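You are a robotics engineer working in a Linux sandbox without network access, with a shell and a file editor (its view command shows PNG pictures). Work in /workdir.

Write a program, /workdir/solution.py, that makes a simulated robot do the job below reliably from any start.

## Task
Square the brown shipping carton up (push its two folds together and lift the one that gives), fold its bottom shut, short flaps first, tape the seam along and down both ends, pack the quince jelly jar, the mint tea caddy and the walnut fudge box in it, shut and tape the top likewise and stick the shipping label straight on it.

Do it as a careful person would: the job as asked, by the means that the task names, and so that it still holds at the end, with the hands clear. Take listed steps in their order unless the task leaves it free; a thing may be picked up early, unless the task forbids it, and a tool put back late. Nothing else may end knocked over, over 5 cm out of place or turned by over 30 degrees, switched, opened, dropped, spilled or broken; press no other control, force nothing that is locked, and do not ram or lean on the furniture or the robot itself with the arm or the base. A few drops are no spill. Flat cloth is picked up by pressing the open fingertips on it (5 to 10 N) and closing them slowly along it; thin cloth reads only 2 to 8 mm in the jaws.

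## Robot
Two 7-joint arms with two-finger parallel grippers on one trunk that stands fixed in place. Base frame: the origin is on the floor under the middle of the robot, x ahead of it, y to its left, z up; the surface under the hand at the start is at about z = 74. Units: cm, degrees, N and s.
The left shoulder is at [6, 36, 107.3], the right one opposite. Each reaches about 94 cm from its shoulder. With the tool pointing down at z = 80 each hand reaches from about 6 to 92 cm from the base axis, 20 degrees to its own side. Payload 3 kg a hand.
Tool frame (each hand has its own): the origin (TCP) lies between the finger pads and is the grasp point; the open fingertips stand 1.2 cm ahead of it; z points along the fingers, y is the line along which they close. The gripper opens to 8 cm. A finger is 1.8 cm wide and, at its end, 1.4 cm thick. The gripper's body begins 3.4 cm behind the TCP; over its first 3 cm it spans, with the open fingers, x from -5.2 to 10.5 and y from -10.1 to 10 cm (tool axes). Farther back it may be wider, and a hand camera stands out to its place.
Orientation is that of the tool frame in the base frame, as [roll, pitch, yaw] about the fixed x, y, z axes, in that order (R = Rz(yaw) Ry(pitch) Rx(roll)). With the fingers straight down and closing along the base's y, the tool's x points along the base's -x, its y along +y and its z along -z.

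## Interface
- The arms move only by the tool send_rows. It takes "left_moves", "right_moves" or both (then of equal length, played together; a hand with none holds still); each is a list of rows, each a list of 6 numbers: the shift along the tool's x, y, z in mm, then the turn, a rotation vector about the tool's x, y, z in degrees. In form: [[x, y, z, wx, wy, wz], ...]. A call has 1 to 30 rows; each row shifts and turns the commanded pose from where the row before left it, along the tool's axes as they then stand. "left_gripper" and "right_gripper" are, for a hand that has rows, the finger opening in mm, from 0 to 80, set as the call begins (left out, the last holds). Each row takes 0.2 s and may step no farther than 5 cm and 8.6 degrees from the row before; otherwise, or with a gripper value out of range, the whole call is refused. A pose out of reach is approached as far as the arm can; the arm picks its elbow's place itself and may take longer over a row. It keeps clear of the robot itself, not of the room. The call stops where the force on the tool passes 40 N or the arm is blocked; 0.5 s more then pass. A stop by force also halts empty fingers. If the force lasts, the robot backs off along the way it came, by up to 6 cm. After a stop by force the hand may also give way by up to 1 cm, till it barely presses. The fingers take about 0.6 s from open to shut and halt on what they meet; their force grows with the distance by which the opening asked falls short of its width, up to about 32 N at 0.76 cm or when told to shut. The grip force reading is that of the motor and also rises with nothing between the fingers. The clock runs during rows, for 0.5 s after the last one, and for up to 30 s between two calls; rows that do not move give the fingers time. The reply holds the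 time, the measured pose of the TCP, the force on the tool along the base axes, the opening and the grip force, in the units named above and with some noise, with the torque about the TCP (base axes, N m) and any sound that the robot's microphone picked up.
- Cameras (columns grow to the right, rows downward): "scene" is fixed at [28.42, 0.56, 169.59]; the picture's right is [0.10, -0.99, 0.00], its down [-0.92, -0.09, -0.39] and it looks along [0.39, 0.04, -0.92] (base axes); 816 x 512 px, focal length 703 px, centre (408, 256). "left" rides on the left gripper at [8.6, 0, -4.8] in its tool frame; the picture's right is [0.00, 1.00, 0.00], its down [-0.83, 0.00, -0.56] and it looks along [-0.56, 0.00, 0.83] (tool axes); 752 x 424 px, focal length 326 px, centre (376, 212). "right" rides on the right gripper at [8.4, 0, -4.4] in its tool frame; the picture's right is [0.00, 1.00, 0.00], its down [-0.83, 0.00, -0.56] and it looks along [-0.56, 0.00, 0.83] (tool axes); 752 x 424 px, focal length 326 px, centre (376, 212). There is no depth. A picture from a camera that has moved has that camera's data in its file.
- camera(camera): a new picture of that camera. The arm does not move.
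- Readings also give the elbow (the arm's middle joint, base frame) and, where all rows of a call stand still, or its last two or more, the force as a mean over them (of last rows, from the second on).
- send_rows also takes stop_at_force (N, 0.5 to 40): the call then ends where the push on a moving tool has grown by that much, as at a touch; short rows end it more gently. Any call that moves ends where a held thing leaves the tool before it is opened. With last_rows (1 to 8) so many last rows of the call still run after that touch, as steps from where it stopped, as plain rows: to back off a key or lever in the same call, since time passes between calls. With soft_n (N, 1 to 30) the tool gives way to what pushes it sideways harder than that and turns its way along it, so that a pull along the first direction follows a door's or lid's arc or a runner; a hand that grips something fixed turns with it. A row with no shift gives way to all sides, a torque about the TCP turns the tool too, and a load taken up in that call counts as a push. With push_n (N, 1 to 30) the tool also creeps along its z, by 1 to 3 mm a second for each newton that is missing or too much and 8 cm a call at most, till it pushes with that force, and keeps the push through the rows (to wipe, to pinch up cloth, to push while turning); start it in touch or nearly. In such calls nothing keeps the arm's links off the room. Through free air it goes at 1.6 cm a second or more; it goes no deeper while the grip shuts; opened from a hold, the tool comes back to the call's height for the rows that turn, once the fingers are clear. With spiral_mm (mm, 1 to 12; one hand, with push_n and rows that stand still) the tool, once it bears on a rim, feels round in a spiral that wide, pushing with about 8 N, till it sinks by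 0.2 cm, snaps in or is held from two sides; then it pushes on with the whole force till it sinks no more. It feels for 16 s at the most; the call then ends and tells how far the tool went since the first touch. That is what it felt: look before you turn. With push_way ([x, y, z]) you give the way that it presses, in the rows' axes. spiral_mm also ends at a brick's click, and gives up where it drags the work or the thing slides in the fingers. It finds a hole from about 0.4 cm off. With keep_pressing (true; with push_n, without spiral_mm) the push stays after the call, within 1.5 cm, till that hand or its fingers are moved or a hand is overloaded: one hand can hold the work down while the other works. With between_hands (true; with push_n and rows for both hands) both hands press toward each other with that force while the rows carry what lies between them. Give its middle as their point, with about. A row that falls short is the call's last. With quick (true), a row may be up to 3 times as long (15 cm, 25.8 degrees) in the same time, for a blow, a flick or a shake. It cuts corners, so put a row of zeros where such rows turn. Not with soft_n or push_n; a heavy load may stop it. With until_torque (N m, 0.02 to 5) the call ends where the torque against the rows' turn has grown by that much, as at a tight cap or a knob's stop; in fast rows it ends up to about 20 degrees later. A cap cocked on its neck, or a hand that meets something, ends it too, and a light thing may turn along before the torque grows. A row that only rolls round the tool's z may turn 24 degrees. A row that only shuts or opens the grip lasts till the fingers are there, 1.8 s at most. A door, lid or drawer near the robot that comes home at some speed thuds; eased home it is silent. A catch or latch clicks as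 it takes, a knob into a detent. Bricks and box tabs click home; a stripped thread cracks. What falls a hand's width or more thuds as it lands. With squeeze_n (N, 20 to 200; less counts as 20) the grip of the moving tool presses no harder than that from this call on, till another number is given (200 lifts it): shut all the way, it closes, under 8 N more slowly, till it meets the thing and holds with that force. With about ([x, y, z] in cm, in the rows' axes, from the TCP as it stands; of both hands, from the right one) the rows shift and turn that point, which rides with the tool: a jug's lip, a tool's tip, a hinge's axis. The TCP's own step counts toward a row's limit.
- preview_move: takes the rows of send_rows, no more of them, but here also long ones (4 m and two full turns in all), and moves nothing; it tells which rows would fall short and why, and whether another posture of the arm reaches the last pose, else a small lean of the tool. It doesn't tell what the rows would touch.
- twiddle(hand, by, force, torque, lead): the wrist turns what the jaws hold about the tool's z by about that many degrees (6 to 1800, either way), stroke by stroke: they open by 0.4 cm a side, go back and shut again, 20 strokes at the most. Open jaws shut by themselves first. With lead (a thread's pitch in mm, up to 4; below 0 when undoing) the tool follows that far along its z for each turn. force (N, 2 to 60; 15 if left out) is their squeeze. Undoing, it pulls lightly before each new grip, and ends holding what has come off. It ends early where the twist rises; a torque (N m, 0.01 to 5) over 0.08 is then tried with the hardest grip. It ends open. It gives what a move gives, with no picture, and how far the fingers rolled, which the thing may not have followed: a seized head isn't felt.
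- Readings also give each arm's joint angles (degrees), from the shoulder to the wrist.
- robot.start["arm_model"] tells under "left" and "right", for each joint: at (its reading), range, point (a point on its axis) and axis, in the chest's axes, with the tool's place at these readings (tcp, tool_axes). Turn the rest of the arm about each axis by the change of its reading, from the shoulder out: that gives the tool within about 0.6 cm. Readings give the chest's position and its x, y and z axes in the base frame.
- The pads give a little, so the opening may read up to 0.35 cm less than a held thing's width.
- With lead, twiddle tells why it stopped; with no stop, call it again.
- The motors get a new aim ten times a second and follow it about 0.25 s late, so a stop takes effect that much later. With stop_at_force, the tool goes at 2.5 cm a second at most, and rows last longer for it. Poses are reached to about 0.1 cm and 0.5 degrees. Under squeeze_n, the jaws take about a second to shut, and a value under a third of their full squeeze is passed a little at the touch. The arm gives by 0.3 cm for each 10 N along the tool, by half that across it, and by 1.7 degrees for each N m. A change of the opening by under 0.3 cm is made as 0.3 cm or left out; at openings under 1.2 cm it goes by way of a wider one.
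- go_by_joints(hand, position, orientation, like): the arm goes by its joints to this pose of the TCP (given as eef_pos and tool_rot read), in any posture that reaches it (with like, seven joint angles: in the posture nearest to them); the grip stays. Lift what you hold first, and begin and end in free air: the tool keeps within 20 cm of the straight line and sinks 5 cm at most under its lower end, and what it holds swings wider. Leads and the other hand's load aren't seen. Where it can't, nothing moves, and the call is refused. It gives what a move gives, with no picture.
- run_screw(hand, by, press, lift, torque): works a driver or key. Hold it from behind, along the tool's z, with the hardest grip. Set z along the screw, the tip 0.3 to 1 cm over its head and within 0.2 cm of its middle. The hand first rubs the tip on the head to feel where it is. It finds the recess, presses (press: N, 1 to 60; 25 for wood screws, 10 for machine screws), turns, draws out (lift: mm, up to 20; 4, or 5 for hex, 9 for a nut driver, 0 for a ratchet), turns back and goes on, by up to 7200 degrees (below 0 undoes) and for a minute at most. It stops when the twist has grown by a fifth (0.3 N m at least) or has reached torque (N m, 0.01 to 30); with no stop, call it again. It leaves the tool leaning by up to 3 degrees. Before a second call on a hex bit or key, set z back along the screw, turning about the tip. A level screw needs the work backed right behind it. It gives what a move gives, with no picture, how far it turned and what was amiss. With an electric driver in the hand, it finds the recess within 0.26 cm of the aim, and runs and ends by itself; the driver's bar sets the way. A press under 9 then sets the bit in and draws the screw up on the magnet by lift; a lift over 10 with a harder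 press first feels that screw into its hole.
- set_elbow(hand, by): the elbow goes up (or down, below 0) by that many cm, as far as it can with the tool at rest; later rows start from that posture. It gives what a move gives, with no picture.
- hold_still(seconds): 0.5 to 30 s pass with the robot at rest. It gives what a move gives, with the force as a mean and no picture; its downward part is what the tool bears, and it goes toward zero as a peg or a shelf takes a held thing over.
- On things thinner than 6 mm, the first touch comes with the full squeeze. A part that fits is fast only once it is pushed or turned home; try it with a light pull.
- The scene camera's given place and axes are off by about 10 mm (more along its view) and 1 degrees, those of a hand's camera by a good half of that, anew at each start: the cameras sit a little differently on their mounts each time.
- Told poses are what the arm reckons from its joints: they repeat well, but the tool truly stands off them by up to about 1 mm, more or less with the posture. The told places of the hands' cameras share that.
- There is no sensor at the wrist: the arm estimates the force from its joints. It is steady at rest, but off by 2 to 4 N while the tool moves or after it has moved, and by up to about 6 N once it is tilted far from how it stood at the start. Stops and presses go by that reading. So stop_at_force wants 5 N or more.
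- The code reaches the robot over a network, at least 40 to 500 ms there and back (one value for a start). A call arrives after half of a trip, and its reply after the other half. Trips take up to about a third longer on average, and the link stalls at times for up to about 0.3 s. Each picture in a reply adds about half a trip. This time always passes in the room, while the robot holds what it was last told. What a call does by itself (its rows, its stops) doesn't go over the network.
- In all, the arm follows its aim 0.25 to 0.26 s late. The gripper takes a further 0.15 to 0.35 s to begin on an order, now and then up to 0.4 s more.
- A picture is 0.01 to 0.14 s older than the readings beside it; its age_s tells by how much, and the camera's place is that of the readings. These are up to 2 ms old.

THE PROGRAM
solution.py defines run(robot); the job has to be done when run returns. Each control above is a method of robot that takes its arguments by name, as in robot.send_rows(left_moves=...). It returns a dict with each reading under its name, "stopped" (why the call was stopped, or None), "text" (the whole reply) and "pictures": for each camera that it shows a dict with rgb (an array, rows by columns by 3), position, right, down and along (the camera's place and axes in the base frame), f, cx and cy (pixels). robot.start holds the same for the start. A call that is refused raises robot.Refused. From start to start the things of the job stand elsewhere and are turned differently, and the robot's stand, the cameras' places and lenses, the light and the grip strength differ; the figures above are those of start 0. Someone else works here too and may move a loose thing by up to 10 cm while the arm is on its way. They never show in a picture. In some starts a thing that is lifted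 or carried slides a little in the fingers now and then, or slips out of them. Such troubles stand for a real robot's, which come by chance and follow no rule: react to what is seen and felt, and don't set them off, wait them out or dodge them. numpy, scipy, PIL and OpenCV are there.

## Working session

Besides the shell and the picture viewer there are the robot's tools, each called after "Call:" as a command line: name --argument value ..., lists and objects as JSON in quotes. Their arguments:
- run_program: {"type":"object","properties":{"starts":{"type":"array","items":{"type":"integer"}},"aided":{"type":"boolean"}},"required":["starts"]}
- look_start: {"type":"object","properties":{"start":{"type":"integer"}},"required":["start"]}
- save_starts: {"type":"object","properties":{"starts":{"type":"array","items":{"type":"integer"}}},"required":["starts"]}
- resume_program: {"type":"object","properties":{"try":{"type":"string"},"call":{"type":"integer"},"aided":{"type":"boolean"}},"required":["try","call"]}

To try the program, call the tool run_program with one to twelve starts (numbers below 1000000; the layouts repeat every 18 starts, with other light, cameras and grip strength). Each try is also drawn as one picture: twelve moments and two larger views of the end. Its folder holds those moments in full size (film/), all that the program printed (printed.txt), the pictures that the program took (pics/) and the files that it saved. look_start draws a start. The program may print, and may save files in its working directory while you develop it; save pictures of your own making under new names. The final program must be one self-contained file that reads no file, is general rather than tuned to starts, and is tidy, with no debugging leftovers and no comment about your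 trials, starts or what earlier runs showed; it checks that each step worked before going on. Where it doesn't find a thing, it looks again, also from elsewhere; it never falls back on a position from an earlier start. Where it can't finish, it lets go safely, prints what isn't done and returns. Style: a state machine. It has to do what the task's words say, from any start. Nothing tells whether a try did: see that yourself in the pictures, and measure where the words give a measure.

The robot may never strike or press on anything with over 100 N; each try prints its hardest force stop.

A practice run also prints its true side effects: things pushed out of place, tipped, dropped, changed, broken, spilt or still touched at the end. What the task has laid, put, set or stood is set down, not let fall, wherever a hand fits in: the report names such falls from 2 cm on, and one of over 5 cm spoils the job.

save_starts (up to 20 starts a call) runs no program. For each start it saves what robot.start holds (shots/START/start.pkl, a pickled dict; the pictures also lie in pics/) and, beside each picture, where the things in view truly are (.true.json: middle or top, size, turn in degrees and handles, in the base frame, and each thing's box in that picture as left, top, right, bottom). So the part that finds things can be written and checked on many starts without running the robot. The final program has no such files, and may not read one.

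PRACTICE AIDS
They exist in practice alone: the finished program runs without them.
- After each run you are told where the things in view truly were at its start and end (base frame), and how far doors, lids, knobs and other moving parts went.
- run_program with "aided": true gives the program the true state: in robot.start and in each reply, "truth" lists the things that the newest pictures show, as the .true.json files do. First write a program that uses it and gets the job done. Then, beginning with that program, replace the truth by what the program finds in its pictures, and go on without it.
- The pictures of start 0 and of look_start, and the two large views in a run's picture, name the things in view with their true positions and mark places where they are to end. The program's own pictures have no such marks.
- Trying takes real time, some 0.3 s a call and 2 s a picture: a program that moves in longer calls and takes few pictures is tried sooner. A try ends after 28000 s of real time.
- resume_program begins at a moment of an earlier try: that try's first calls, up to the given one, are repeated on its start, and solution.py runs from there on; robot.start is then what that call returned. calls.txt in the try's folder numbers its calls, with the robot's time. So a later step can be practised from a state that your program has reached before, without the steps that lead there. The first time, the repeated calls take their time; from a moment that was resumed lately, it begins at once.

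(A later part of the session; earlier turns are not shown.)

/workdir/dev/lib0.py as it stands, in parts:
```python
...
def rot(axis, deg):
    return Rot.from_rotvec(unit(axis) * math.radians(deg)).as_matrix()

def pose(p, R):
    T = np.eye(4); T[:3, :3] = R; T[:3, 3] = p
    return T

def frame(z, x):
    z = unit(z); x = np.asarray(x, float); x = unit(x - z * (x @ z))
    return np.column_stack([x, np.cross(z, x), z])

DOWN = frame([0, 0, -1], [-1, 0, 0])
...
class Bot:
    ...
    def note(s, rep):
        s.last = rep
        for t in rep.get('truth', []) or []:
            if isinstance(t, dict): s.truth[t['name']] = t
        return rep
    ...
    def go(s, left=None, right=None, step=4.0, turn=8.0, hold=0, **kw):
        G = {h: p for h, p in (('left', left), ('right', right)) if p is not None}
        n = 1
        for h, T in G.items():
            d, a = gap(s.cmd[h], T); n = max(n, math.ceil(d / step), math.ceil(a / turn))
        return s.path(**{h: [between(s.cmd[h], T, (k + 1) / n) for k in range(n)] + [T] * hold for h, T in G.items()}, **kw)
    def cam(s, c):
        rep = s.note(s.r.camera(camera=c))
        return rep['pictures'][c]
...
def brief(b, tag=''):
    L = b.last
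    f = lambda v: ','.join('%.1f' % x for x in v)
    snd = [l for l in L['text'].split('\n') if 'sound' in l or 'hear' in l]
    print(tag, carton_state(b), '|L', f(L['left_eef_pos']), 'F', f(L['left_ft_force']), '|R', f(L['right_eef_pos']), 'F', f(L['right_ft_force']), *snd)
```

Call:
run_program --starts '[6]' --aided true

```text
start 6: the program ran to its end; ended at 39 s after 19 calls; force stops 1, the hardest at 41 N; side effects: none; picture: runs/009_start6/film.png
truly, at the start (base frame, cm): brown shipping carton middle [69.2, 1.5, 74.2], turned -90.0 degrees; quince jelly jar middle [60.0, 26.1, 78.7], turned -101.0 degrees; brown shipping carton inside top [64.7, 1.5, 81.8], turned -90.0 degrees; mint tea caddy middle [69.3, 24.3, 78.9], turned -101.0 degrees; walnut fudge box middle [78.6, 22.5, 77.2], turned -101.0 degrees; shipping label middle [77.7, -34.9, 82.7], turned -90.0 degrees; brown shipping carton back bottom flap middle [60.3, -13.5, 75.1], turned to 0.0 degrees (shut 90.0, open 0.0); gift board middle [69.3, 24.3, 74.6], turned -101.0 degrees; brown shipping carton back wall middle [69.2, -13.5, 75.1], turned to 178.0 degrees (shut 90.0, open 0.0); brown shipping carton front bottom flap middle [60.3, 1.5, 74.2], turned to 0.0 degrees (shut 90.0, open 0.0); brown shipping carton left bottom flap middle [60.7, 5.0, 74.8], turned to 0.0 degrees (shut 90.0, open 0.0); brown shipping carton back top flap middle [78.1, -13.5, 75.1], turned to 0.0 degrees (shut 90.0, open 0.0); brown shipping carton left wall middle [69.2, 5.0, 74.8], turned to 2.0 degrees (shut 90.0, open 0.0); label feeder middle [80.3, -34.9, 78.9], turned -90.0 degrees; brown shipping carton front top flap middle [78.1, 1.5, 74.2], turned to 0.0 degrees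 (shut 90.0, open 0.0); mailing board middle [70.6, -42.1, 74.6], turned -90.0 degrees
truly, at the end (base frame, cm): brown shipping carton middle [69.4, 4.3, 74.2], turned -91.0 degrees; quince jelly jar middle [60.0, 26.1, 78.7], turned -101.0 degrees; brown shipping carton inside top [64.9, 4.4, 81.9], turned -91.0 degrees; mint tea caddy middle [69.3, 24.3, 78.9], turned -101.0 degrees; walnut fudge box middle [78.6, 22.5, 77.2], turned -101.0 degrees; shipping label middle [77.7, -34.9, 82.7], turned -90.0 degrees; brown shipping carton left top flap middle [77.9, 7.7, 74.8], turned to 0.5 degrees (shut 90.0, open 0.0); gift board middle [69.3, 24.3, 74.6], turned -101.0 degrees; brown shipping carton left wall middle [69.4, 7.8, 74.8], turned to 2.0 degrees (shut 90.0, open 0.0); brown shipping carton right wall middle [69.1, -14.2, 74.4], turned to 2.0 degrees (shut 90.0, open 0.0); brown shipping carton front top flap middle [78.2, 4.2, 74.2], turned to -0.1 degrees (shut 90.0, open 0.0); label feeder middle [80.3, -34.9, 78.9], turned -90.0 degrees; brown shipping carton right top flap middle [77.6, -14.3, 74.4], turned to -0.0 degrees (shut 90.0, open 0.0); brown shipping carton right bottom flap middle [60.6, -14.1, 74.4], turned to 0.1 degrees (shut 90.0, open 0.0); brown shipping carton left bottom flap middle [60.9, 8.0, 74.8], turned to 0.1 degrees (shut 90.0, open 0.0); brown shipping carton back wall middle [69.1, -10.7, 75.1], turned to 178.0 degrees (shut 90.0, open 0.0)
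truly, parts that move: brown shipping carton back bottom flap turns from 90 (shut) to 0 (open) degrees: 0 at the start, 0 to 0.3 on the way, 0.3 at the end; brown shipping carton back wall turns from 90 (shut) to 0 (open) degrees: 178 at the start, 177.8 to 178 on the way, 178 at the end; brown shipping carton front bottom flap turns from 90 (shut) to 0 (open) degrees: 0 at the start, 0 to 0 on the way, 0 at the end; brown shipping carton left bottom flap turns from 90 (shut) to 0 (open) degrees: 0 at the start, 0 to 0.1 on the way, 0.1 at the end; brown shipping carton back top flap turns from 90 (shut) to 0 (open) degrees: 0 at the start, 0 to 0.4 on the way, 0.4 at the end; brown shipping carton left wall turns from 90 (shut) to 0 (open) degrees: 2 at the start, 2 to 2.2 on the way, 2 at the end; brown shipping carton front top flap turns from 90 (shut) to 0 (open) degrees: 0 at the start, -0.1 to 0 on the way, -0.1 at the end; brown shipping carton left top flap turns from 90 (shut) to 0 (open) degrees: 0 at the start, 0 to 0.5 on the way, 0.5 at the end
 t 3.8 | l [73.6, 13.97, 91.97] [180.0, 0.2, 90.0] F[-1.0, -0.1, -0.6] w8.0 q[7.4, 38.3, 13.3, 86.4, -9.6, 56.3, -66.7] | r [68.86, -25.84, 89.99] [179.9, 0.0, -89.9] F[0.6, 0.0, -0.2] w4.0 q[4.7, 27.1, 4.8, 107.4, -3.1, 45.6, -79.0]
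down C[69.2,1.5,74.2] y-90 t0 W -,178,2 B 0,-,-,0 T 0,-,0,0 |L 73.6,14.0,75.5 F 0.6,0.2,1.7 |R 68.9,-26.0,75.3 F -0.3,0.6,0.0
STOP stopped in row 12 (right hand): the force on the tool changed by as much as
push C[69.2,2.5,74.2] y-90 t0 W -,178,2 B 0,-,-,0 T 0,-,0,0 |L 73.6,14.4,75.4 F 0.5,0.4,1.1 |R 68.9,-24.4,75.4 F 0.8,0.9,0.0
arc 2 C[69.3,3.0,74.2] y-90 t0 W -,178,2 B 0,-,0,0 T 0,-,0,0 |L 73.7,14.8,75.4 F -0.4,6.7,0.8 |R 68.9,-23.9,75.3 F 0.8,-9.1,1.2
arc 5 C[69.4,3.3,74.3] y-90 t1 W -,178,2 B 0,-,0,0 T 0,-,0,0 |L 73.8,15.1,75.4 F 0.0,12.1,1.2 |R 69.0,-23.6,75.9 F -0.5,-13.2,-1.6
arc 10 C[69.3,3.4,74.6] y-90 t2 W -,177,2 B 0,-,0,0 T 0,-,0,0 |L 73.8,15.1,75.4 F -0.1,13.4,1.5 |R 68.9,-23.5,77.1 F -0.5,-14.7,-0.8
arc 16 C[69.3,3.4,75.0] y-90 t4 W -,177,2 B 0,-,0,0 T 0,-,0,0 |L 73.8,15.2,75.4 F -0.2,13.8,1.5 |R 68.9,-23.3,78.4 F -0.9,-13.6,-2.3
arc 24 C[69.4,3.5,75.5] y-90 t7 W -,177,2 B 0,-,0,0 T 0,-,0,0 |L 73.8,15.2,75.4 F 0.0,14.3,1.3 |R 69.0,-23.1,80.2 F -1.6,-15.9,-0.6
arc 35 C[69.4,3.8,76.3] y-90 t11 W -,177,2 B 0,-,0,0 T 0,-,0,0 |L 73.8,15.4,75.4 F 1.0,18.1,1.5 |R 69.0,-22.5,82.7 F -1.4,-23.5,2.2
arc 45 C[69.5,4.4,76.9] y-90 t14 W -,177,2 B 0,-,0,0 T 0,-,0,0 |L 73.9,15.8,75.4 F 1.3,24.2,1.6 |R 69.1,-21.5,84.9 F -1.4,-30.3,4.9
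STOP stopped in row 4 (right hand): the force on the tool passed its limit at 41
arc 52 C[69.4,4.3,74.2] y-91 t0 W -,178,2 B 0,-,0,0 T 0,-,0,0 |L 73.9,16.1,75.4 F 0.5,-1.1,0.9 |R 69.2,-20.7,86.1 F -0.6,-0.1,0.3
back 45 C[69.4,4.3,74.2] y-91 t0 W -,178,2 B 0,-,0,0 T 0,-,0,0 |L 73.9,16.2,75.4 F 0.2,-1.6,1.0 |R 68.9,-20.0,84.8 F -0.1,-0.4,0.3
back 35 C[69.4,4.3,74.2] y-91 t0 W -,178,2 B 0,-,0,0 T 0,-,0,0 |L 73.9,16.2,75.4 F 0.9,-1.4,0.8 |R 68.9,-21.7,82.7 F 0.4,1.2,0.3
back 25 C[69.4,4.3,74.2] y-91 t0 W -,178,2 B 0,-,0,0 T 0,-,0,0 |L 73.9,16.2,75.4 F 0.7,-2.0,0.7 |R 68.9,-23.0,80.5 F 0.0,0.8,-0.6
back 15 C[69.4,4.3,74.2] y-91 t0 W -,178,2 B 0,-,0,0 T 0,-,0,0 |L 73.9,16.2,75.4 F 0.4,-2.2,0.6 |R 69.0,-23.9,78.3 F -0.6,1.1,-0.3
back 15 C[69.4,4.3,74.2] y-91 t0 W -,178,2 B 0,-,0,- T 0,-,0,0 |L 73.9,16.2,75.4 F 0.5,-2.1,0.6 |R 68.9,-25.9,78.3 F 0.1,0.5,0.0
later C[69.4,4.3,74.2] y-91 t0 W -,178,2 B 0,-,0,- T 0,-,0,0 |L 73.9,16.2,75.4 F 0.5,-2.1,0.6 |R 68.9,-25.9,78.3 F 0.1,0.5,0.0
```

```bash
cd /workdir; cat > dev/e6.py <<'E'
def run(robot):
    b = Bot(robot)
    RR = b.cmd['right'][:3, :3]
    xr, y0, z0 = b.cmd['right'][:3, 3]
    def arc(a, pre):
        t = math.radians(a)
        return pose([xr, y0 + pre + 15 * (1 - math.cos(t)), z0 + 15 * (math.sin(t) - .035) - min(.8, (a - 2) / 30)], RR)
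    for a, pre in ((2, 1.5), (2, 2.5), (3, 2.5), (4, 2.5), (5, 2.5), (7, 2.5), (10, 2.0), (16, 1.5), (24, .8), (35, .4), (45, 0), (52, 0)):
        b.go(right=arc(a, pre), step=.3); brief(b, 'arc %g' % a)
        if a == 7 and b.truth['brown shipping carton left wall']['now'] < 4: return
    b.cam('scene')
    for a, pre in ((45, 0), (35, 0), (25, 0), (15, 0), (15, -2)):
        b.go(right=arc(a, pre), step=.5); brief(b, 'back %g' % a)
    b.note(robot.hold_still(seconds=5)); brief(b, 'later')
E
cat dev/lib0.py dev/e6.py > solution.py
```

```text
(no output)
```

Call:
resume_program --try "runs/009_start6" --call 4 --aided true

```text
start 6: the program ran to its end; ended at 46 s after 19 calls; force stops 0; side effects: none; picture: runs/010_start6/film.png
truly, at the start (base frame, cm): brown shipping carton middle [69.2, 1.5, 74.2], turned -90.0 degrees; quince jelly jar middle [60.0, 26.1, 78.7], turned -101.0 degrees; brown shipping carton inside top [64.7, 1.5, 81.8], turned -90.0 degrees; mint tea caddy middle [69.3, 24.3, 78.9], turned -101.0 degrees; walnut fudge box middle [78.6, 22.5, 77.2], turned -101.0 degrees; shipping label middle [77.7, -34.9, 82.7], turned -90.0 degrees; brown shipping carton back bottom flap middle [60.3, -13.5, 75.1], turned to 0.0 degrees (shut 90.0, open 0.0); gift board middle [69.3, 24.3, 74.6], turned -101.0 degrees; brown shipping carton back wall middle [69.2, -13.5, 75.1], turned to 178.0 degrees (shut 90.0, open 0.0); brown shipping carton front bottom flap middle [60.3, 1.5, 74.2], turned to 0.0 degrees (shut 90.0, open 0.0); brown shipping carton left bottom flap middle [60.7, 5.0, 74.8], turned to 0.0 degrees (shut 90.0, open 0.0); brown shipping carton back top flap middle [78.1, -13.5, 75.1], turned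 to 0.0 degrees (shut 90.0, open 0.0); brown shipping carton left wall middle [69.2, 5.0, 74.8], turned to 2.0 degrees (shut 90.0, open 0.0); label feeder middle [80.3, -34.9, 78.9], turned -90.0 degrees; brown shipping carton front top flap middle [78.1, 1.5, 74.2], turned to 0.0 degrees (shut 90.0, open 0.0); mailing board middle [70.6, -42.1, 74.6], turned -90.0 degrees
truly, at the end (base frame, cm): brown shipping carton middle [69.2, 2.4, 74.2], turned -90.0 degrees; quince jelly jar middle [60.0, 26.1, 78.7], turned -101.0 degrees; brown shipping carton inside top [64.7, 2.4, 81.8], turned -90.0 degrees; mint tea caddy middle [69.3, 24.3, 78.9], turned -101.0 degrees; walnut fudge box middle [78.6, 22.5, 77.2], turned -101.0 degrees; shipping label middle [77.7, -34.9, 82.7], turned -90.0 degrees; brown shipping carton left top flap middle [77.7, 6.3, 76.7], turned to 0.0 degrees (shut 90.0, open 0.0); brown shipping carton left wall middle [69.2, 6.3, 76.7], turned to 16.8 degrees (shut 90.0, open 0.0); gift board middle [69.3, 24.3, 74.6], turned -101.0 degrees; brown shipping carton front top flap middle [78.1, 2.4, 74.2], turned to 0.0 degrees (shut 90.0, open 0.0); brown shipping carton back wall middle [69.1, -11.9, 78.9], turned to 163.2 degrees (shut 90.0, open 0.0); label feeder middle [80.3, -34.9, 78.9], turned -90.0 degrees; brown shipping carton left bottom flap middle [60.7, 6.3, 76.7], turned to 0.0 degrees (shut 90.0, open 0.0); brown shipping carton back bottom flap middle [60.2, -11.9, 78.9], turned to 0.0 degrees (shut 90.0, open 0.0); brown shipping carton back top flap middle [78.0, -12.0, 78.9], turned to 0.0 degrees (shut 90.0, open 0.0); mailing board middle [70.6, -42.1, 74.6], turned -90.0 degrees
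truly, parts that move: brown shipping carton back bottom flap turns from 90 (shut) to 0 (open) degrees: 0 at the start, 0 to 0 on the way, 0 at the end; brown shipping carton back wall turns from 90 (shut) to 0 (open) degrees: 178 at the start, 130.2 to 178 on the way, 163.2 at the end; brown shipping carton front bottom flap turns from 90 (shut) to 0 (open) degrees: 0 at the start, 0 to 0 on the way, 0 at the end; brown shipping carton left bottom flap turns from 90 (shut) to 0 (open) degrees: 0 at the start, 0 to 0 on the way, 0 at the end; brown shipping carton back top flap turns from 90 (shut) to 0 (open) degrees: 0 at the start, 0 to 0 on the way, 0 at the end; brown shipping carton left wall turns from 90 (shut) to 0 (open) degrees: 2 at the start, 2 to 49.8 on the way, 16.8 at the end; brown shipping carton front top flap turns from 90 (shut) to 0 (open) degrees: 0 at the start, 0 to 0 on the way, 0 at the end; brown shipping carton left top flap turns from 90 (shut) to 0 (open) degrees: 0 at the start, 0 to 0 on the way, 0 at the end
arc 2 C[69.3,3.2,74.2] y-90 t0 W -,178,2 B 0,-,0,0 T 0,-,0,0 |L 73.7,15.1,75.4 F 1.2,11.3,1.5 |R 69.0,-23.6,75.4 F -0.6,-13.5,0.3
arc 2 C[69.4,3.8,74.2] y-90 t0 W -,178,2 B 0,-,0,0 T 0,-,0,0 |L 73.8,15.5,75.4 F -0.3,19.5,2.6 |R 69.0,-23.1,75.4 F 0.1,-21.4,0.8
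arc 3 C[69.4,3.8,74.2] y-90 t0 W -,177,2 B 0,-,0,0 T 0,-,0,0 |L 73.8,15.5,75.4 F -0.3,19.7,2.4 |R 68.9,-23.1,75.4 F -0.2,-21.9,-1.1
arc 4 C[69.4,3.8,74.2] y-90 t0 W -,176,3 B 0,-,0,0 T 0,-,0,0 |L 73.8,15.6,75.4 F -0.3,19.9,2.4 |R 69.0,-23.0,75.6 F 0.0,-21.6,-1.5
arc 5 C[69.4,3.8,74.2] y-90 t0 W -,175,4 B 0,-,0,0 T 0,-,0,0 |L 73.8,15.6,75.4 F -0.1,20.1,2.2 |R 69.0,-23.0,75.9 F -0.2,-21.0,-1.0
arc 7 C[69.4,3.8,74.2] y-90 t0 W -,174,6 B 0,-,0,0 T 0,-,0,0 |L 73.8,15.6,75.4 F -0.2,20.2,2.4 |R 68.9,-22.9,76.4 F 0.7,-21.2,-1.0
arc 10 C[69.3,3.6,74.2] y-90 t0 W -,170,9 B 0,-,0,0 T 0,-,0,0 |L 73.8,15.4,75.4 F 0.0,17.4,2.0 |R 69.0,-23.1,77.2 F 0.8,-17.2,-0.9
arc 16 C[69.3,3.4,74.2] y-90 t0 W -,165,14 B 0,-,0,0 T 0,-,0,0 |L 73.8,15.2,75.4 F 0.3,14.1,1.3 |R 69.0,-23.1,78.5 F 1.2,-13.6,-1.1
arc 24 C[69.3,3.1,74.2] y-90 t0 W -,158,21 B 0,-,0,0 T 0,-,0,0 |L 73.7,15.0,75.4 F 0.9,11.0,1.4 |R 68.9,-22.8,80.2 F 0.0,-10.2,0.2
arc 35 C[69.3,2.9,74.2] y-90 t0 W -,147,32 B 0,-,0,0 T 0,-,0,0 |L 73.7,14.9,75.4 F 0.4,9.1,0.7 |R 69.0,-21.7,82.7 F 0.3,-9.4,1.8
arc 45 C[69.3,2.8,74.2] y-90 t0 W -,137,42 B 0,-,0,0 T 0,-,0,0 |L 73.7,14.8,75.4 F 0.4,7.7,0.4 |R 69.0,-20.4,84.8 F -0.7,-6.9,1.5
arc 52 C[69.3,2.8,74.2] y-90 t0 W -,130,49 B 0,-,0,0 T 0,-,0,0 |L 73.7,14.8,75.4 F 0.4,7.8,-0.1 |R 69.0,-19.1,86.1 F 0.1,-9.3,3.5
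back 45 C[69.2,2.5,74.2] y-90 t0 W -,134,45 B 0,0,0,0 T 0,-,0,0 |L 73.6,14.6,75.4 F 0.7,4.5,0.0 |R 69.0,-20.2,84.7 F 0.1,-2.7,1.9
back 35 C[69.2,2.5,74.2] y-90 t0 W -,144,35 B 0,0,0,0 T 0,-,0,0 |L 73.6,14.5,75.4 F 0.5,3.8,-0.1 |R 68.8,-21.8,82.7 F 1.4,-2.6,2.7
back 25 C[69.2,2.5,74.2] y-90 t0 W -,154,25 B 0,0,-,0 T 0,-,0,0 |L 73.6,14.4,75.4 F 0.1,3.3,0.7 |R 68.8,-23.1,80.4 F 0.3,-2.6,0.1
back 15 C[69.2,2.4,74.2] y-90 t0 W -,163,16 B 0,0,-,0 T 0,-,0,0 |L 73.6,14.4,75.4 F 0.8,1.3,0.5 |R 68.9,-23.9,78.3 F 1.6,1.1,0.4
back 15 C[69.2,2.4,74.2] y-90 t0 W -,163,16 B 0,0,-,0 T 0,-,0,0 |L 73.6,14.4,75.4 F 0.8,0.4,0.3 |R 68.9,-25.9,78.3 F 0.6,1.4,-0.9
later C[69.2,2.4,74.2] y-90 t0 W -,163,16 B 0,0,-,0 T 0,-,0,0 |L 73.6,14.4,75.4 F 0.7,0.4,0.4 |R 68.9,-25.9,78.3 F 0.7,1.4,-0.9
```

```bash
cd /workdir; cat runs/010_start6/calls.txt | tr '\n' ';'; cat > dev/e7.py <<'E'
def run(robot):
    b = Bot(robot)
    RR = b.cmd['right'][:3, :3]; RL = b.cmd['left'][:3, :3]
    xr, y, z = b.cmd['right'][:3, 3]
    y0 = y - 15 * (1 - math.cos(math.radians(50)))
    def arc(a, pre=0):
        t = math.radians(a)
        return pose([xr, y0 + pre + 15 * (1 - math.cos(t)), 75.4 + 15 * (math.sin(t) - .035) - .8], RR)
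    b.go(right=arc(50, -.5)); brief(b, 'ease')
    p = b.cmd['left'][:3, 3]
    b.go(left=pose(p + [0, 1, 0], RL)); brief(b, 'left off')
    b.go(left=pose(p + [0, 1, 10], RL)); b.go(left=pose([55, 35, 105], DOWN))
    b.cam('scene')
    for a in (60, 70, 80, 90):
        b.go(right=arc(a), step=.5); brief(b, 'arc %g' % a)
    b.cam('scene')
E
cat dev/lib0.py dev/e7.py > solution.py
```

```text
1 3.8 s send_rows;2 7.8 s send_rows;3 8.0 s camera;4 11.3 s send_rows;5 13.3 s send_rows;6 14.8 s send_rows;7 15.8 s send_rows;8 16.8 s send_rows;9 17.7 s send_rows;10 18.8 s send_rows;11 20.2 s send_rows;12 22.0 s send_rows;13 23.9 s send_rows;14 26.5 s send_rows;15 28.9 s send_rows;16 31.1 s send_rows;17 31.3 s camera;18 33.0 s send_rows;19 34.9 s send_rows;20 36.9 s send_rows;21 38.6 s send_rows;22 40.2 s send_rows;23 45.9 s hold_still;
```

Call:
resume_program --try "runs/010_start6" --call 16 --aided true

```text
start 6: the program ran to its end; ended at 46 s after 10 calls; force stops 0; side effects: none; picture: runs/011_start6/film.png
truly, at the start (base frame, cm): brown shipping carton middle [69.2, 1.5, 74.2], turned -90.0 degrees; quince jelly jar middle [60.0, 26.1, 78.7], turned -101.0 degrees; brown shipping carton inside top [64.7, 1.5, 81.8], turned -90.0 degrees; mint tea caddy middle [69.3, 24.3, 78.9], turned -101.0 degrees; walnut fudge box middle [78.6, 22.5, 77.2], turned -101.0 degrees; shipping label middle [77.7, -34.9, 82.7], turned -90.0 degrees; brown shipping carton back bottom flap middle [60.3, -13.5, 75.1], turned to 0.0 degrees (shut 90.0, open 0.0); gift board middle [69.3, 24.3, 74.6], turned -101.0 degrees; brown shipping carton back wall middle [69.2, -13.5, 75.1], turned to 178.0 degrees (shut 90.0, open 0.0); brown shipping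 carton front bottom flap middle [60.3, 1.5, 74.2], turned to 0.0 degrees (shut 90.0, open 0.0); brown shipping carton left bottom flap middle [60.7, 5.0, 74.8], turned to 0.0 degrees (shut 90.0, open 0.0); brown shipping carton back top flap middle [78.1, -13.5, 75.1], turned to 0.0 degrees (shut 90.0, open 0.0); brown shipping carton left wall middle [69.2, 5.0, 74.8], turned to 2.0 degrees (shut 90.0, open 0.0); label feeder middle [80.3, -34.9, 78.9], turned -90.0 degrees; brown shipping carton front top flap middle [78.1, 1.5, 74.2], turned to 0.0 degrees (shut 90.0, open 0.0); mailing board middle [70.6, -42.1, 74.6], turned -90.0 degrees
truly, at the end (base frame, cm): brown shipping carton middle [63.9, 7.9, 74.8], turned -83.0 degrees; quince jelly jar middle [60.0, 26.1, 78.7], turned -101.0 degrees; brown shipping carton inside top [59.6, 7.0, 82.5], turned -83.0 degrees; mint tea caddy middle [69.3, 24.3, 78.9], turned -101.0 degrees; walnut fudge box middle [78.6, 22.5, 77.2], turned -101.0 degrees; shipping label middle [77.7, -34.9, 82.7], turned -90.0 degrees; brown shipping carton back wall middle [65.7, -6.8, 77.5], turned to 167.7 degrees (shut 90.0, open 0.0); brown shipping carton back top flap middle [74.5, -5.7, 77.5], turned to 0.0 degrees (shut 90.0, open 0.0); brown shipping carton right top flap middle [74.6, -9.4, 75.4], turned to 0.5 degrees (shut 90.0, open 0.0); brown shipping carton back bottom flap middle [56.9, -7.9, 77.5], turned to 0.1 degrees (shut 90.0, open 0.0); brown shipping carton front top flap middle [72.8, 9.0, 74.8], turned to 0.7 degrees (shut 90.0, open 0.0); brown shipping carton left wall middle [63.5, 11.5, 77.0], turned to 12.3 degrees (shut 90.0, open 0.0); brown shipping carton left top flap middle [71.9, 12.5, 77.0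], turned to 0.0 degrees (shut 90.0, open 0.0); brown shipping carton front bottom flap middle [55.1, 6.9, 74.8], turned to 0.5 degrees (shut 90.0, open 0.0); brown shipping carton left bottom flap middle [55.1, 10.5, 77.0], turned to 0.0 degrees (shut 90.0, open 0.0); label feeder middle [80.3, -34.9, 78.9], turned -90.0 degrees
truly, parts that move: brown shipping carton back bottom flap turns from 90 (shut) to 0 (open) degrees: 0 at the start, 0 to 0.1 on the way, 0.1 at the end; brown shipping carton back wall turns from 90 (shut) to 0 (open) degrees: 178 at the start, 122.2 to 178 on the way, 167.7 at the end; brown shipping carton front bottom flap turns from 90 (shut) to 0 (open) degrees: 0 at the start, 0 to 0.5 on the way, 0.5 at the end; brown shipping carton left bottom flap turns from 90 (shut) to 0 (open) degrees: 0 at the start, 0 to 0 on the way, 0 at the end; brown shipping carton back top flap turns from 90 (shut) to 0 (open) degrees: 0 at the start, 0 to 0 on the way, 0 at the end; brown shipping carton left wall turns from 90 (shut) to 0 (open) degrees: 2 at the start, 2 to 57.8 on the way, 12.3 at the end; brown shipping carton front top flap turns from 90 (shut) to 0 (open) degrees: 0 at the start, 0 to 0.7 on the way, 0.7 at the end; brown shipping carton left top flap turns from 90 (shut) to 0 (open) degrees: 0 at the start, 0 to 0 on the way, 0 at the end
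ease C[69.2,2.6,74.2] y-90 t0 W -,131,49 B 0,-,0,0 T 0,-,0,0 |L 73.6,14.7,75.4 F 0.2,5.8,0.7 |R 68.9,-19.4,85.5 F -0.4,-4.8,4.6
left off C[69.2,3.3,74.4] y-90 t1 W -,134,45 B 0,-,0,0 T 0,-,0,0 |L 73.6,15.4,75.4 F -0.2,0.9,-0.7 |R 68.9,-19.2,85.3 F -0.3,-1.7,0.2
arc 60 C[63.9,7.9,74.8] y-83 t3 W -,167,12 B -,-,0,0 T 0,-,0,0 |L 54.9,34.5,105.1 F -0.6,-0.4,0.7 |R 68.9,-16.5,86.8 F 0.4,-0.7,-1.4
arc 70 C[63.9,7.9,74.8] y-83 t3 W -,167,12 B 0,-,0,0 T 0,-,0,0 |L 54.9,34.5,105.1 F -0.6,-0.4,0.7 |R 68.9,-14.1,87.8 F 1.5,-1.1,-1.8
arc 80 C[63.9,7.9,74.8] y-83 t3 W -,167,12 B 0,-,0,0 T 0,-,0,0 |L 54.9,34.5,105.1 F -0.5,-0.3,0.7 |R 68.8,-11.6,88.5 F 0.9,0.1,-0.5
arc 90 C[63.9,7.9,74.8] y-83 t3 W -,167,12 B 0,-,0,0 T 0,-,0,0 |L 54.9,34.5,105.1 F -0.2,-1.0,1.0 |R 68.9,-9.0,88.7 F 0.0,0.0,-1.6
```

```bash
cd /workdir; cat >> dev/lib0.py <<'E'

def place(R, p_tool, p_world):
    return pose(np.asarray(p_world, float) - R @ np.asarray(p_tool, float), R)
def shifted(T, d):
    return pose(T[:3, 3] + np.asarray(d, float), T[:3, :3])
def ang(b, n='left wall'):
    return b.truth['brown shipping carton ' + n]['now']
E
cat > dev/e7.py <<'E'
def run(robot):
    b = Bot(robot)
    RR = b.cmd['right'][:3, :3]; RL = b.cmd['left'][:3, :3]
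    b.go(left=shifted(b.cmd['left'], [0, -7.2, 0]), right=shifted(b.cmd['right'], [0, -7.2, 0]), step=.7); brief(b, 'shift')
    xr, y, z = b.cmd['right'][:3, 3]
    y0 = y - 15 * (1 - math.cos(math.radians(50)))
    def arc(a, pre=0, dz=0):
        t = math.radians(a)
        return pose([xr, y0 + pre + 15 * (1 - math.cos(t)), 75.4 + 15 * (math.sin(t) - .035) - .8 + dz], RR)
    p = b.cmd['left'] @ [-.9, 0, 1.2, 1]
    b.go(left=place(rot([1, 0, 0], -29) @ RL, [-.9, 0, 1.2], p[:3] + [0, -.5, .9]), turn=3); brief(b, 'tilt')
    for a in (60, 70, 80, 84):
        b.go(right=arc(a, -.3), step=.5); brief(b, 'arc %g' % a)
    b.cam('scene')
    b.go(right=arc(84, 0.2, -4.5), step=.3, stop_at_force=12); brief(b, 'down')
    b.go(right=shifted(b.cmd['right'], [0, 0, -.35])); brief(b, 'press')
    b.go(left=shifted(b.cmd['left'], [0, 1.5, 0.5])); brief(b, 'left off')
    b.go(left=shifted(b.cmd['left'], [0, 3, 20])); brief(b, 'left up')
    b.cam('scene')
E
cat dev/lib0.py dev/e7.py > solution.py
```

```text
(no output)
```

Call:
resume_program --try "runs/010_start6" --call 16 --aided true

```text
start 6: the program ran to its end; ended at 52 s after 12 calls; force stops 0; side effects: pc carton right is still touched; picture: runs/012_start6/film.png
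truly, at the start (base frame, cm): brown shipping carton middle [69.2, 1.5, 74.2], turned -90.0 degrees; quince jelly jar middle [60.0, 26.1, 78.7], turned -101.0 degrees; brown shipping carton inside top [64.7, 1.5, 81.8], turned -90.0 degrees; mint tea caddy middle [69.3, 24.3, 78.9], turned -101.0 degrees; walnut fudge box middle [78.6, 22.5, 77.2], turned -101.0 degrees; shipping label middle [77.7, -34.9, 82.7], turned -90.0 degrees; brown shipping carton back bottom flap middle [60.3, -13.5, 75.1], turned to 0.0 degrees (shut 90.0, open 0.0); gift board middle [69.3, 24.3, 74.6], turned -101.0 degrees; brown shipping carton back wall middle [69.2, -13.5, 75.1], turned to 178.0 degrees (shut 90.0, open 0.0); brown shipping carton front bottom flap middle [60.3, 1.5, 74.2], turned to 0.0 degrees (shut 90.0, open 0.0); brown shipping carton left bottom flap middle [60.7, 5.0, 74.8], turned to 0.0 degrees (shut 90.0, open 0.0); brown shipping carton back top flap middle [78.1, -13.5, 75.1], turned to 0.0 degrees (shut 90.0, open 0.0); brown shipping carton left wall middle [69.2, 5.0, 74.8], turned to 2.0 degrees (shut 90.0, open 0.0); label feeder middle [80.3, -34.9, 78.9], turned -90.0 degrees; brown shipping carton front top flap middle [78.1, 1.5, 74.2], turned to 0.0 degrees (shut 90.0, open 0.0); mailing board middle [70.6, -42.1, 74.6], turned -90.0 degrees
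truly, at the end (base frame, cm): brown shipping carton middle [68.9, -6.5, 74.2], turned -92.0 degrees; quince jelly jar middle [60.0, 26.1, 78.7], turned -101.0 degrees; mint tea caddy middle [69.3, 24.3, 78.9], turned -101.0 degrees; walnut fudge box middle [78.6, 22.6, 77.2], turned -101.0 degrees; shipping label middle [77.7, -34.9, 82.7], turned -90.0 degrees; brown shipping carton right wall middle [68.6, -16.8, 81.8], turned to 96.5 degrees (shut 90.0, open 0.0); brown shipping carton right top flap middle [77.1, -17.1, 81.8], turned to 0.0 degrees (shut 90.0, open 0.0); brown shipping carton right bottom flap middle [60.1, -16.5, 81.8], turned to -0.0 degrees (shut 90.0, open 0.0); brown shipping carton back wall middle [69.0, -4.8, 89.4], turned to 83.5 degrees (shut 90.0, open 0.0); brown shipping carton back top flap middle [77.9, -5.1, 89.4], turned to 0.0 degrees (shut 90.0, open 0.0); brown shipping carton back bottom flap middle [60.1, -4.5, 89.4], turned to 0.0 degrees (shut 90.0, open 0.0); brown shipping carton left top flap middle [77.8, 5.2, 81.8], turned to 0.7 degrees (shut 90.0, open 0.0); brown shipping carton left wall middle [69.3, 5.5, 81.8], turned to 96.5 degrees (shut 90.0, open 0.0); brown shipping carton front top flap middle [77.8, -6.8, 74.2], turned to 0.6 degrees (shut 90.0, open 0.0); brown shipping carton front bottom flap middle [60.0, -6.2, 74.2], turned to 0.2 degrees (shut 90.0, open 0.0); brown shipping carton left bottom flap middle [60.9, 5.8, 81.8], turned to 0.0 degrees (shut 90.0, open 0.0)
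truly, parts that move: brown shipping carton back bottom flap turns from 90 (shut) to 0 (open) degrees: 0 at the start, 0 to 0 on the way, 0 at the end; brown shipping carton back wall turns from 90 (shut) to 0 (open) degrees: 178 at the start, 83.5 to 178 on the way, 83.5 at the end; brown shipping carton front bottom flap turns from 90 (shut) to 0 (open) degrees: 0 at the start, 0 to 0.2 on the way, 0.2 at the end; brown shipping carton left bottom flap turns from 90 (shut) to 0 (open) degrees: 0 at the start, 0 to 0 on the way, 0 at the end; brown shipping carton back top flap turns from 90 (shut) to 0 (open) degrees: 0 at the start, 0 to 0 on the way, 0 at the end; brown shipping carton left wall turns from 90 (shut) to 0 (open) degrees: 2 at the start, 2 to 96.5 on the way, 96.5 at the end; brown shipping carton front top flap turns from 90 (shut) to 0 (open) degrees: 0 at the start, 0 to 0.7 on the way, 0.6 at the end; brown shipping carton right wall turns from 90 (shut) to 0 (open) degrees: 49.7 at the start, 49.7 to 96.5 on the way, 96.5 at the end
shift C[69.4,-4.5,74.2] y-91 t0 W 51,129,51 B 0,0,-,0 T 0,0,0,0 |L 73.9,7.6,75.5 F 0.6,9.8,2.6 |R 69.0,-26.0,86.0 F 1.1,-5.4,2.2
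tilt C[69.3,-5.1,74.5] y-90 t2 W 56,123,56 B 0,0,-,0 T 0,0,0,0 |L 73.7,7.2,75.7 F 0.2,2.9,-0.5 |R 68.9,-25.9,86.0 F 0.9,-5.1,2.2
arc 60 C[69.3,-5.2,74.6] y-90 t2 W 65,114,65 B 0,0,-,0 T 0,0,0,0 |L 73.7,7.2,75.7 F 0.0,3.1,-0.6 |R 68.9,-24.1,87.0 F 1.4,-3.3,3.0
arc 70 C[69.3,-5.3,74.6] y-90 t2 W 76,103,76 B 0,0,-,0 T 0,0,0,0 |L 73.7,7.2,75.7 F 0.0,1.2,-0.6 |R 68.9,-21.6,87.9 F 0.7,-0.9,0.2
arc 80 C[69.3,-5.7,74.3] y-90 t0 W 84,95,84 B 0,0,-,0 T 0,0,0,0 |L 73.7,7.3,75.8 F 1.0,2.1,0.0 |R 68.8,-19.2,88.6 F 1.6,-3.8,-1.0
arc 84 C[68.9,-6.9,75.3] y-92 t6 W 89,90,89 B 0,0,-,0 T 0,0,0,0 |L 73.7,7.3,75.7 F 0.8,2.1,0.2 |R 68.9,-18.2,88.7 F 0.6,-4.2,0.2
STOP stopped in row 14 (right hand): the force on the tool changed by as much as
down C[69.0,-6.6,74.2] y-92 t0 W 96,83,96 B 0,0,0,0 T 0,0,0,0 |L 73.8,7.7,75.7 F 0.6,2.4,-1.0 |R 69.0,-17.8,85.8 F 0.5,-2.7,1.2
press C[69.0,-6.6,74.2] y-92 t0 W 96,83,96 B 0,0,0,0 T 0,0,0,0 |L 73.8,7.7,75.7 F 0.8,2.8,-1.2 |R 69.0,-17.8,85.8 F 0.3,-3.7,6.9
left off C[68.9,-6.5,74.2] y-92 t0 W 96,83,96 B 0,0,0,0 T 0,0,0,0 |L 73.8,9.0,76.2 F 0.4,-1.3,0.7 |R 69.0,-17.7,85.8 F 1.0,-2.0,6.0
left up C[68.9,-6.5,74.2] y-92 t0 W 96,83,96 B 0,0,0,0 T 0,0,0,0 |L 73.9,12.4,96.2 F 0.4,-0.4,0.3 |R 69.0,-17.7,85.8 F -0.2,-1.8,7.2
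```

```bash
cd /workdir; tail -1 runs/012_start6/calls.txt; cat > dev/e8.py <<'E'
def run(robot):
    b = Bot(robot)
    b.cmd['right'] = shifted(b.cmd['right'], [0, 0, -.2])
    RL = frame([0, 0, -1], [0, 1, 0])
    b.go(left=pose([69, 2, 96], RL), lg=60)
    b.go(left=pose([69, 2, 91.3], RL), step=1)
    b.go(left=pose([69, 2, 90.0], RL), step=.2, stop_at_force=6); brief(b, 'touch')
    b.go(left=shifted(b.cmd['left'], [0, 0, -.4])); brief(b, 'press')
    b.go(right=shifted(b.cmd['right'], [0, -1, 1])); b.go(right=pose([55, -30, 100], DOWN)); brief(b, 'right off')
    b.cam('scene')
    p0 = b.cmd['left'][:3, 3].copy(); a0 = ang(b)
    e = lambda a: np.array([0, -15.2 * math.cos(math.radians(a)), 15.2 * math.sin(math.radians(a))])
    for a in (105, 115, 125, 135):
        b.go(left=pose(p0 + e(a) - e(a0), RL), step=.5); brief(b, 'over %g' % a)
    b.note(robot.hold_still(seconds=2)); brief(b, 'held')
    for a in (125, 115, 105, 95):
        b.go(left=pose(p0 + e(a) - e(a0) + [0, 0, .2], RL), step=.5); brief(b, 'back %g' % a)
    b.go(left=shifted(b.cmd['left'], [0, 0, 3]), step=.3); brief(b, 'free')
    b.note(robot.hold_still(seconds=10)); brief(b, 'later')
    b.note(robot.hold_still(seconds=30)); brief(b, 'later')
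E
cat dev/lib0.py dev/e8.py > solution.py
```

```text
28 52.1 s camera
```

Call:
resume_program --try "runs/012_start6" --call 28 --aided true

```text
start 6: the program ran to its end; ended at 126 s after 19 calls; force stops 0; side effects: none; picture: runs/013_start6/film.png
truly, at the start (base frame, cm): brown shipping carton middle [69.2, 1.5, 74.2], turned -90.0 degrees; quince jelly jar middle [60.0, 26.1, 78.7], turned -101.0 degrees; brown shipping carton inside top [64.7, 1.5, 81.8], turned -90.0 degrees; mint tea caddy middle [69.3, 24.3, 78.9], turned -101.0 degrees; walnut fudge box middle [78.6, 22.5, 77.2], turned -101.0 degrees; shipping label middle [77.7, -34.9, 82.7], turned -90.0 degrees; brown shipping carton back bottom flap middle [60.3, -13.5, 75.1], turned to 0.0 degrees (shut 90.0, open 0.0); gift board middle [69.3, 24.3, 74.6], turned -101.0 degrees; brown shipping carton back wall middle [69.2, -13.5, 75.1], turned to 178.0 degrees (shut 90.0, open 0.0); brown shipping carton front bottom flap middle [60.3, 1.5, 74.2], turned to 0.0 degrees (shut 90.0, open 0.0); brown shipping carton left bottom flap middle [60.7, 5.0, 74.8], turned to 0.0 degrees (shut 90.0, open 0.0); brown shipping carton back top flap middle [78.1, -13.5, 75.1], turned to 0.0 degrees (shut 90.0, open 0.0); brown shipping carton left wall middle [69.2, 5.0, 74.8], turned to 2.0 degrees (shut 90.0, open 0.0); label feeder middle [80.3, -34.9, 78.9], turned -90.0 degrees; brown shipping carton front top flap middle [78.1, 1.5, 74.2], turned to 0.0 degrees (shut 90.0, open 0.0); mailing board middle [70.6, -42.1, 74.6], turned -90.0 degrees
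truly, at the end (base frame, cm): brown shipping carton middle [68.6, -6.6, 74.2], turned -92.0 degrees; quince jelly jar middle [60.0, 26.1, 78.7], turned -101.0 degrees; mint tea caddy middle [69.3, 24.3, 78.9], turned -101.0 degrees; walnut fudge box middle [78.6, 22.6, 77.2], turned -101.0 degrees; shipping label middle [77.7, -34.9, 82.7], turned -90.0 degrees; brown shipping carton back wall middle [68.6, -6.9, 89.5], turned to 91.0 degrees (shut 90.0, open 0.0); brown shipping carton left wall middle [69.0, 4.4, 81.9], turned to 89.0 degrees (shut 90.0, open 0.0); brown shipping carton back top flap middle [77.5, -7.2, 89.5], turned to 0.0 degrees (shut 90.0, open 0.0); brown shipping carton back bottom flap middle [59.7, -6.6, 89.5], turned to 0.0 degrees (shut 90.0, open 0.0); brown shipping carton left top flap middle [77.5, 4.1, 81.9], turned to 0.7 degrees (shut 90.0, open 0.0); brown shipping carton left bottom flap middle [60.5, 4.7, 81.9], turned to 0.0 degrees (shut 90.0, open 0.0); brown shipping carton right bottom flap middle [59.8, -17.6, 81.8], turned to -0.0 degrees (shut 90.0, open 0.0); brown shipping carton front top flap middle [77.5, -6.9, 74.2], turned to 0.6 degrees (shut 90.0, open 0.0); brown shipping carton front bottom flap middle [59.8, -6.3, 74.2], turned to 0.2 degrees (shut 90.0, open 0.0); brown shipping carton right wall middle [68.2, -17.9, 81.9], turned to 89.0 degrees (shut 90.0, open 0.0); brown shipping carton right top flap middle [76.7, -18.2, 81.8], turned to 0.0 degrees (shut 90.0, open 0.0)
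truly, parts that move: brown shipping carton back bottom flap turns from 90 (shut) to 0 (open) degrees: 0 at the start, 0 to 0 on the way, 0 at the end; brown shipping carton back wall turns from 90 (shut) to 0 (open) degrees: 178 at the start, 45 to 178 on the way, 91 at the end; brown shipping carton front bottom flap turns from 90 (shut) to 0 (open) degrees: 0 at the start, 0 to 0.2 on the way, 0.2 at the end; brown shipping carton left bottom flap turns from 90 (shut) to 0 (open) degrees: 0 at the start, 0 to 0 on the way, 0 at the end; brown shipping carton back top flap turns from 90 (shut) to 0 (open) degrees: 0 at the start, 0 to 0 on the way, 0 at the end; brown shipping carton left wall turns from 90 (shut) to 0 (open) degrees: 2 at the start, 2 to 135 on the way, 89 at the end; brown shipping carton front top flap turns from 90 (shut) to 0 (open) degrees: 0 at the start, 0 to 0.7 on the way, 0.6 at the end; brown shipping carton right wall turns from 90 (shut) to 0 (open) degrees: 49.7 at the start, 49.7 to 135 on the way, 89 at the end
STOP stopped in row 6 (left hand): the force on the tool changed by as much as w
touch C[68.8,-6.0,74.2] y-91 t0 W 94,85,94 B 0,0,0,0 T 0,0,0,0 |L 69.0,2.0,90.9 F 0.3,-0.5,2.6 |R 69.0,-17.7,85.9 F 1.1,-0.4,0.3
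press C[68.8,-6.0,74.2] y-91 t0 W 94,85,94 B 0,0,0,0 T 0,0,0,0 |L 69.0,2.0,90.9 F -1.7,-0.6,10.2 |R 69.0,-17.7,85.9 F 1.4,0.1,0.6
right off C[68.9,-6.0,74.2] y-91 t0 W 94,86,94 B 0,0,0,0 T 0,0,0,0 |L 69.0,1.9,90.9 F -0.2,-1.5,9.8 |R 55.0,-30.2,100.1 F 0.4,1.5,-1.9
over 105 C[68.9,-6.0,74.2] y-92 t0 W 105,74,105 B 0,0,0,0 T 0,0,0,0 |L 69.0,4.9,90.4 F -0.7,-1.1,7.7 |R 55.0,-30.1,100.1 F 0.1,1.6,-1.5
over 115 C[68.8,-6.0,74.2] y-91 t0 W 115,64,115 B 0,0,0,0 T 0,-,0,0 |L 69.1,7.4,89.4 F 0.8,-0.2,7.0 |R 55.0,-30.1,100.1 F 0.1,1.6,-1.4
over 125 C[68.7,-6.4,74.2] y-91 t0 W 127,52,127 B 0,0,0,0 T 0,-,0,0 |L 69.0,9.7,87.7 F -0.8,-0.1,4.5 |R 55.1,-30.1,100.1 F 0.2,1.5,-1.4
over 135 C[68.7,-6.4,74.8] y-91 t3 W 135,45,135 B 0,0,0,0 T 0,-,0,0 |L 69.0,11.7,86.1 F 0.3,0.0,3.5 |R 55.0,-30.1,100.1 F 0.1,1.5,-1.4
held C[68.7,-6.4,74.9] y-91 t4 W 135,45,135 B 0,0,0,0 T 0,-,0,0 |L 69.0,11.7,86.1 F 0.4,-0.2,3.5 |R 55.0,-30.1,100.1 F 0.1,1.5,-1.4
back 125 C[68.6,-6.3,74.2] y-92 t0 W 126,53,126 B 0,0,0,0 T 0,-,0,0 |L 69.0,9.6,88.0 F 1.0,-0.4,0.1 |R 55.1,-30.1,100.1 F 0.1,1.5,-1.4
back 115 C[68.6,-6.5,74.2] y-92 t0 W 116,63,116 B 0,0,0,0 T 0,-,0,0 |L 69.0,7.4,89.3 F 0.8,1.4,1.6 |R 55.1,-30.1,100.1 F 0.0,1.6,-1.4
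back 105 C[68.6,-6.6,74.2] y-92 t0 W 106,73,106 B 0,0,0,0 T 0,0,0,0 |L 68.9,4.8,90.3 F 0.6,0.8,2.5 |R 55.0,-30.1,100.1 F 0.0,1.6,-1.3
back 95 C[68.6,-6.6,74.2] y-92 t0 W 96,83,96 B 0,0,0,0 T 0,0,0,0 |L 69.0,2.3,90.8 F -0.8,1.5,4.1 |R 55.0,-30.1,100.1 F 0.0,1.5,-1.4
free C[68.6,-6.6,74.2] y-92 t0 W 89,91,89 B 0,0,0,0 T 0,0,0,0 |L 69.0,2.3,93.6 F 0.5,-0.1,-1.8 |R 55.0,-30.1,100.1 F 0.1,1.4,-1.5
later C[68.6,-6.6,74.2] y-92 t0 W 89,91,89 B 0,0,0,0 T 0,0,0,0 |L 69.0,2.3,93.6 F 0.6,-0.2,-1.5 |R 55.0,-30.1,100.1 F 0.1,1.2,-1.4
later C[68.6,-6.6,74.2] y-92 t0 W 89,91,89 B 0,0,0,0 T 0,0,0,0 |L 69.0,2.3,93.6 F 0.5,-0.1,-1.6 |R 55.0,-30.1,100.1 F 0.1,1.3,-1.5
```

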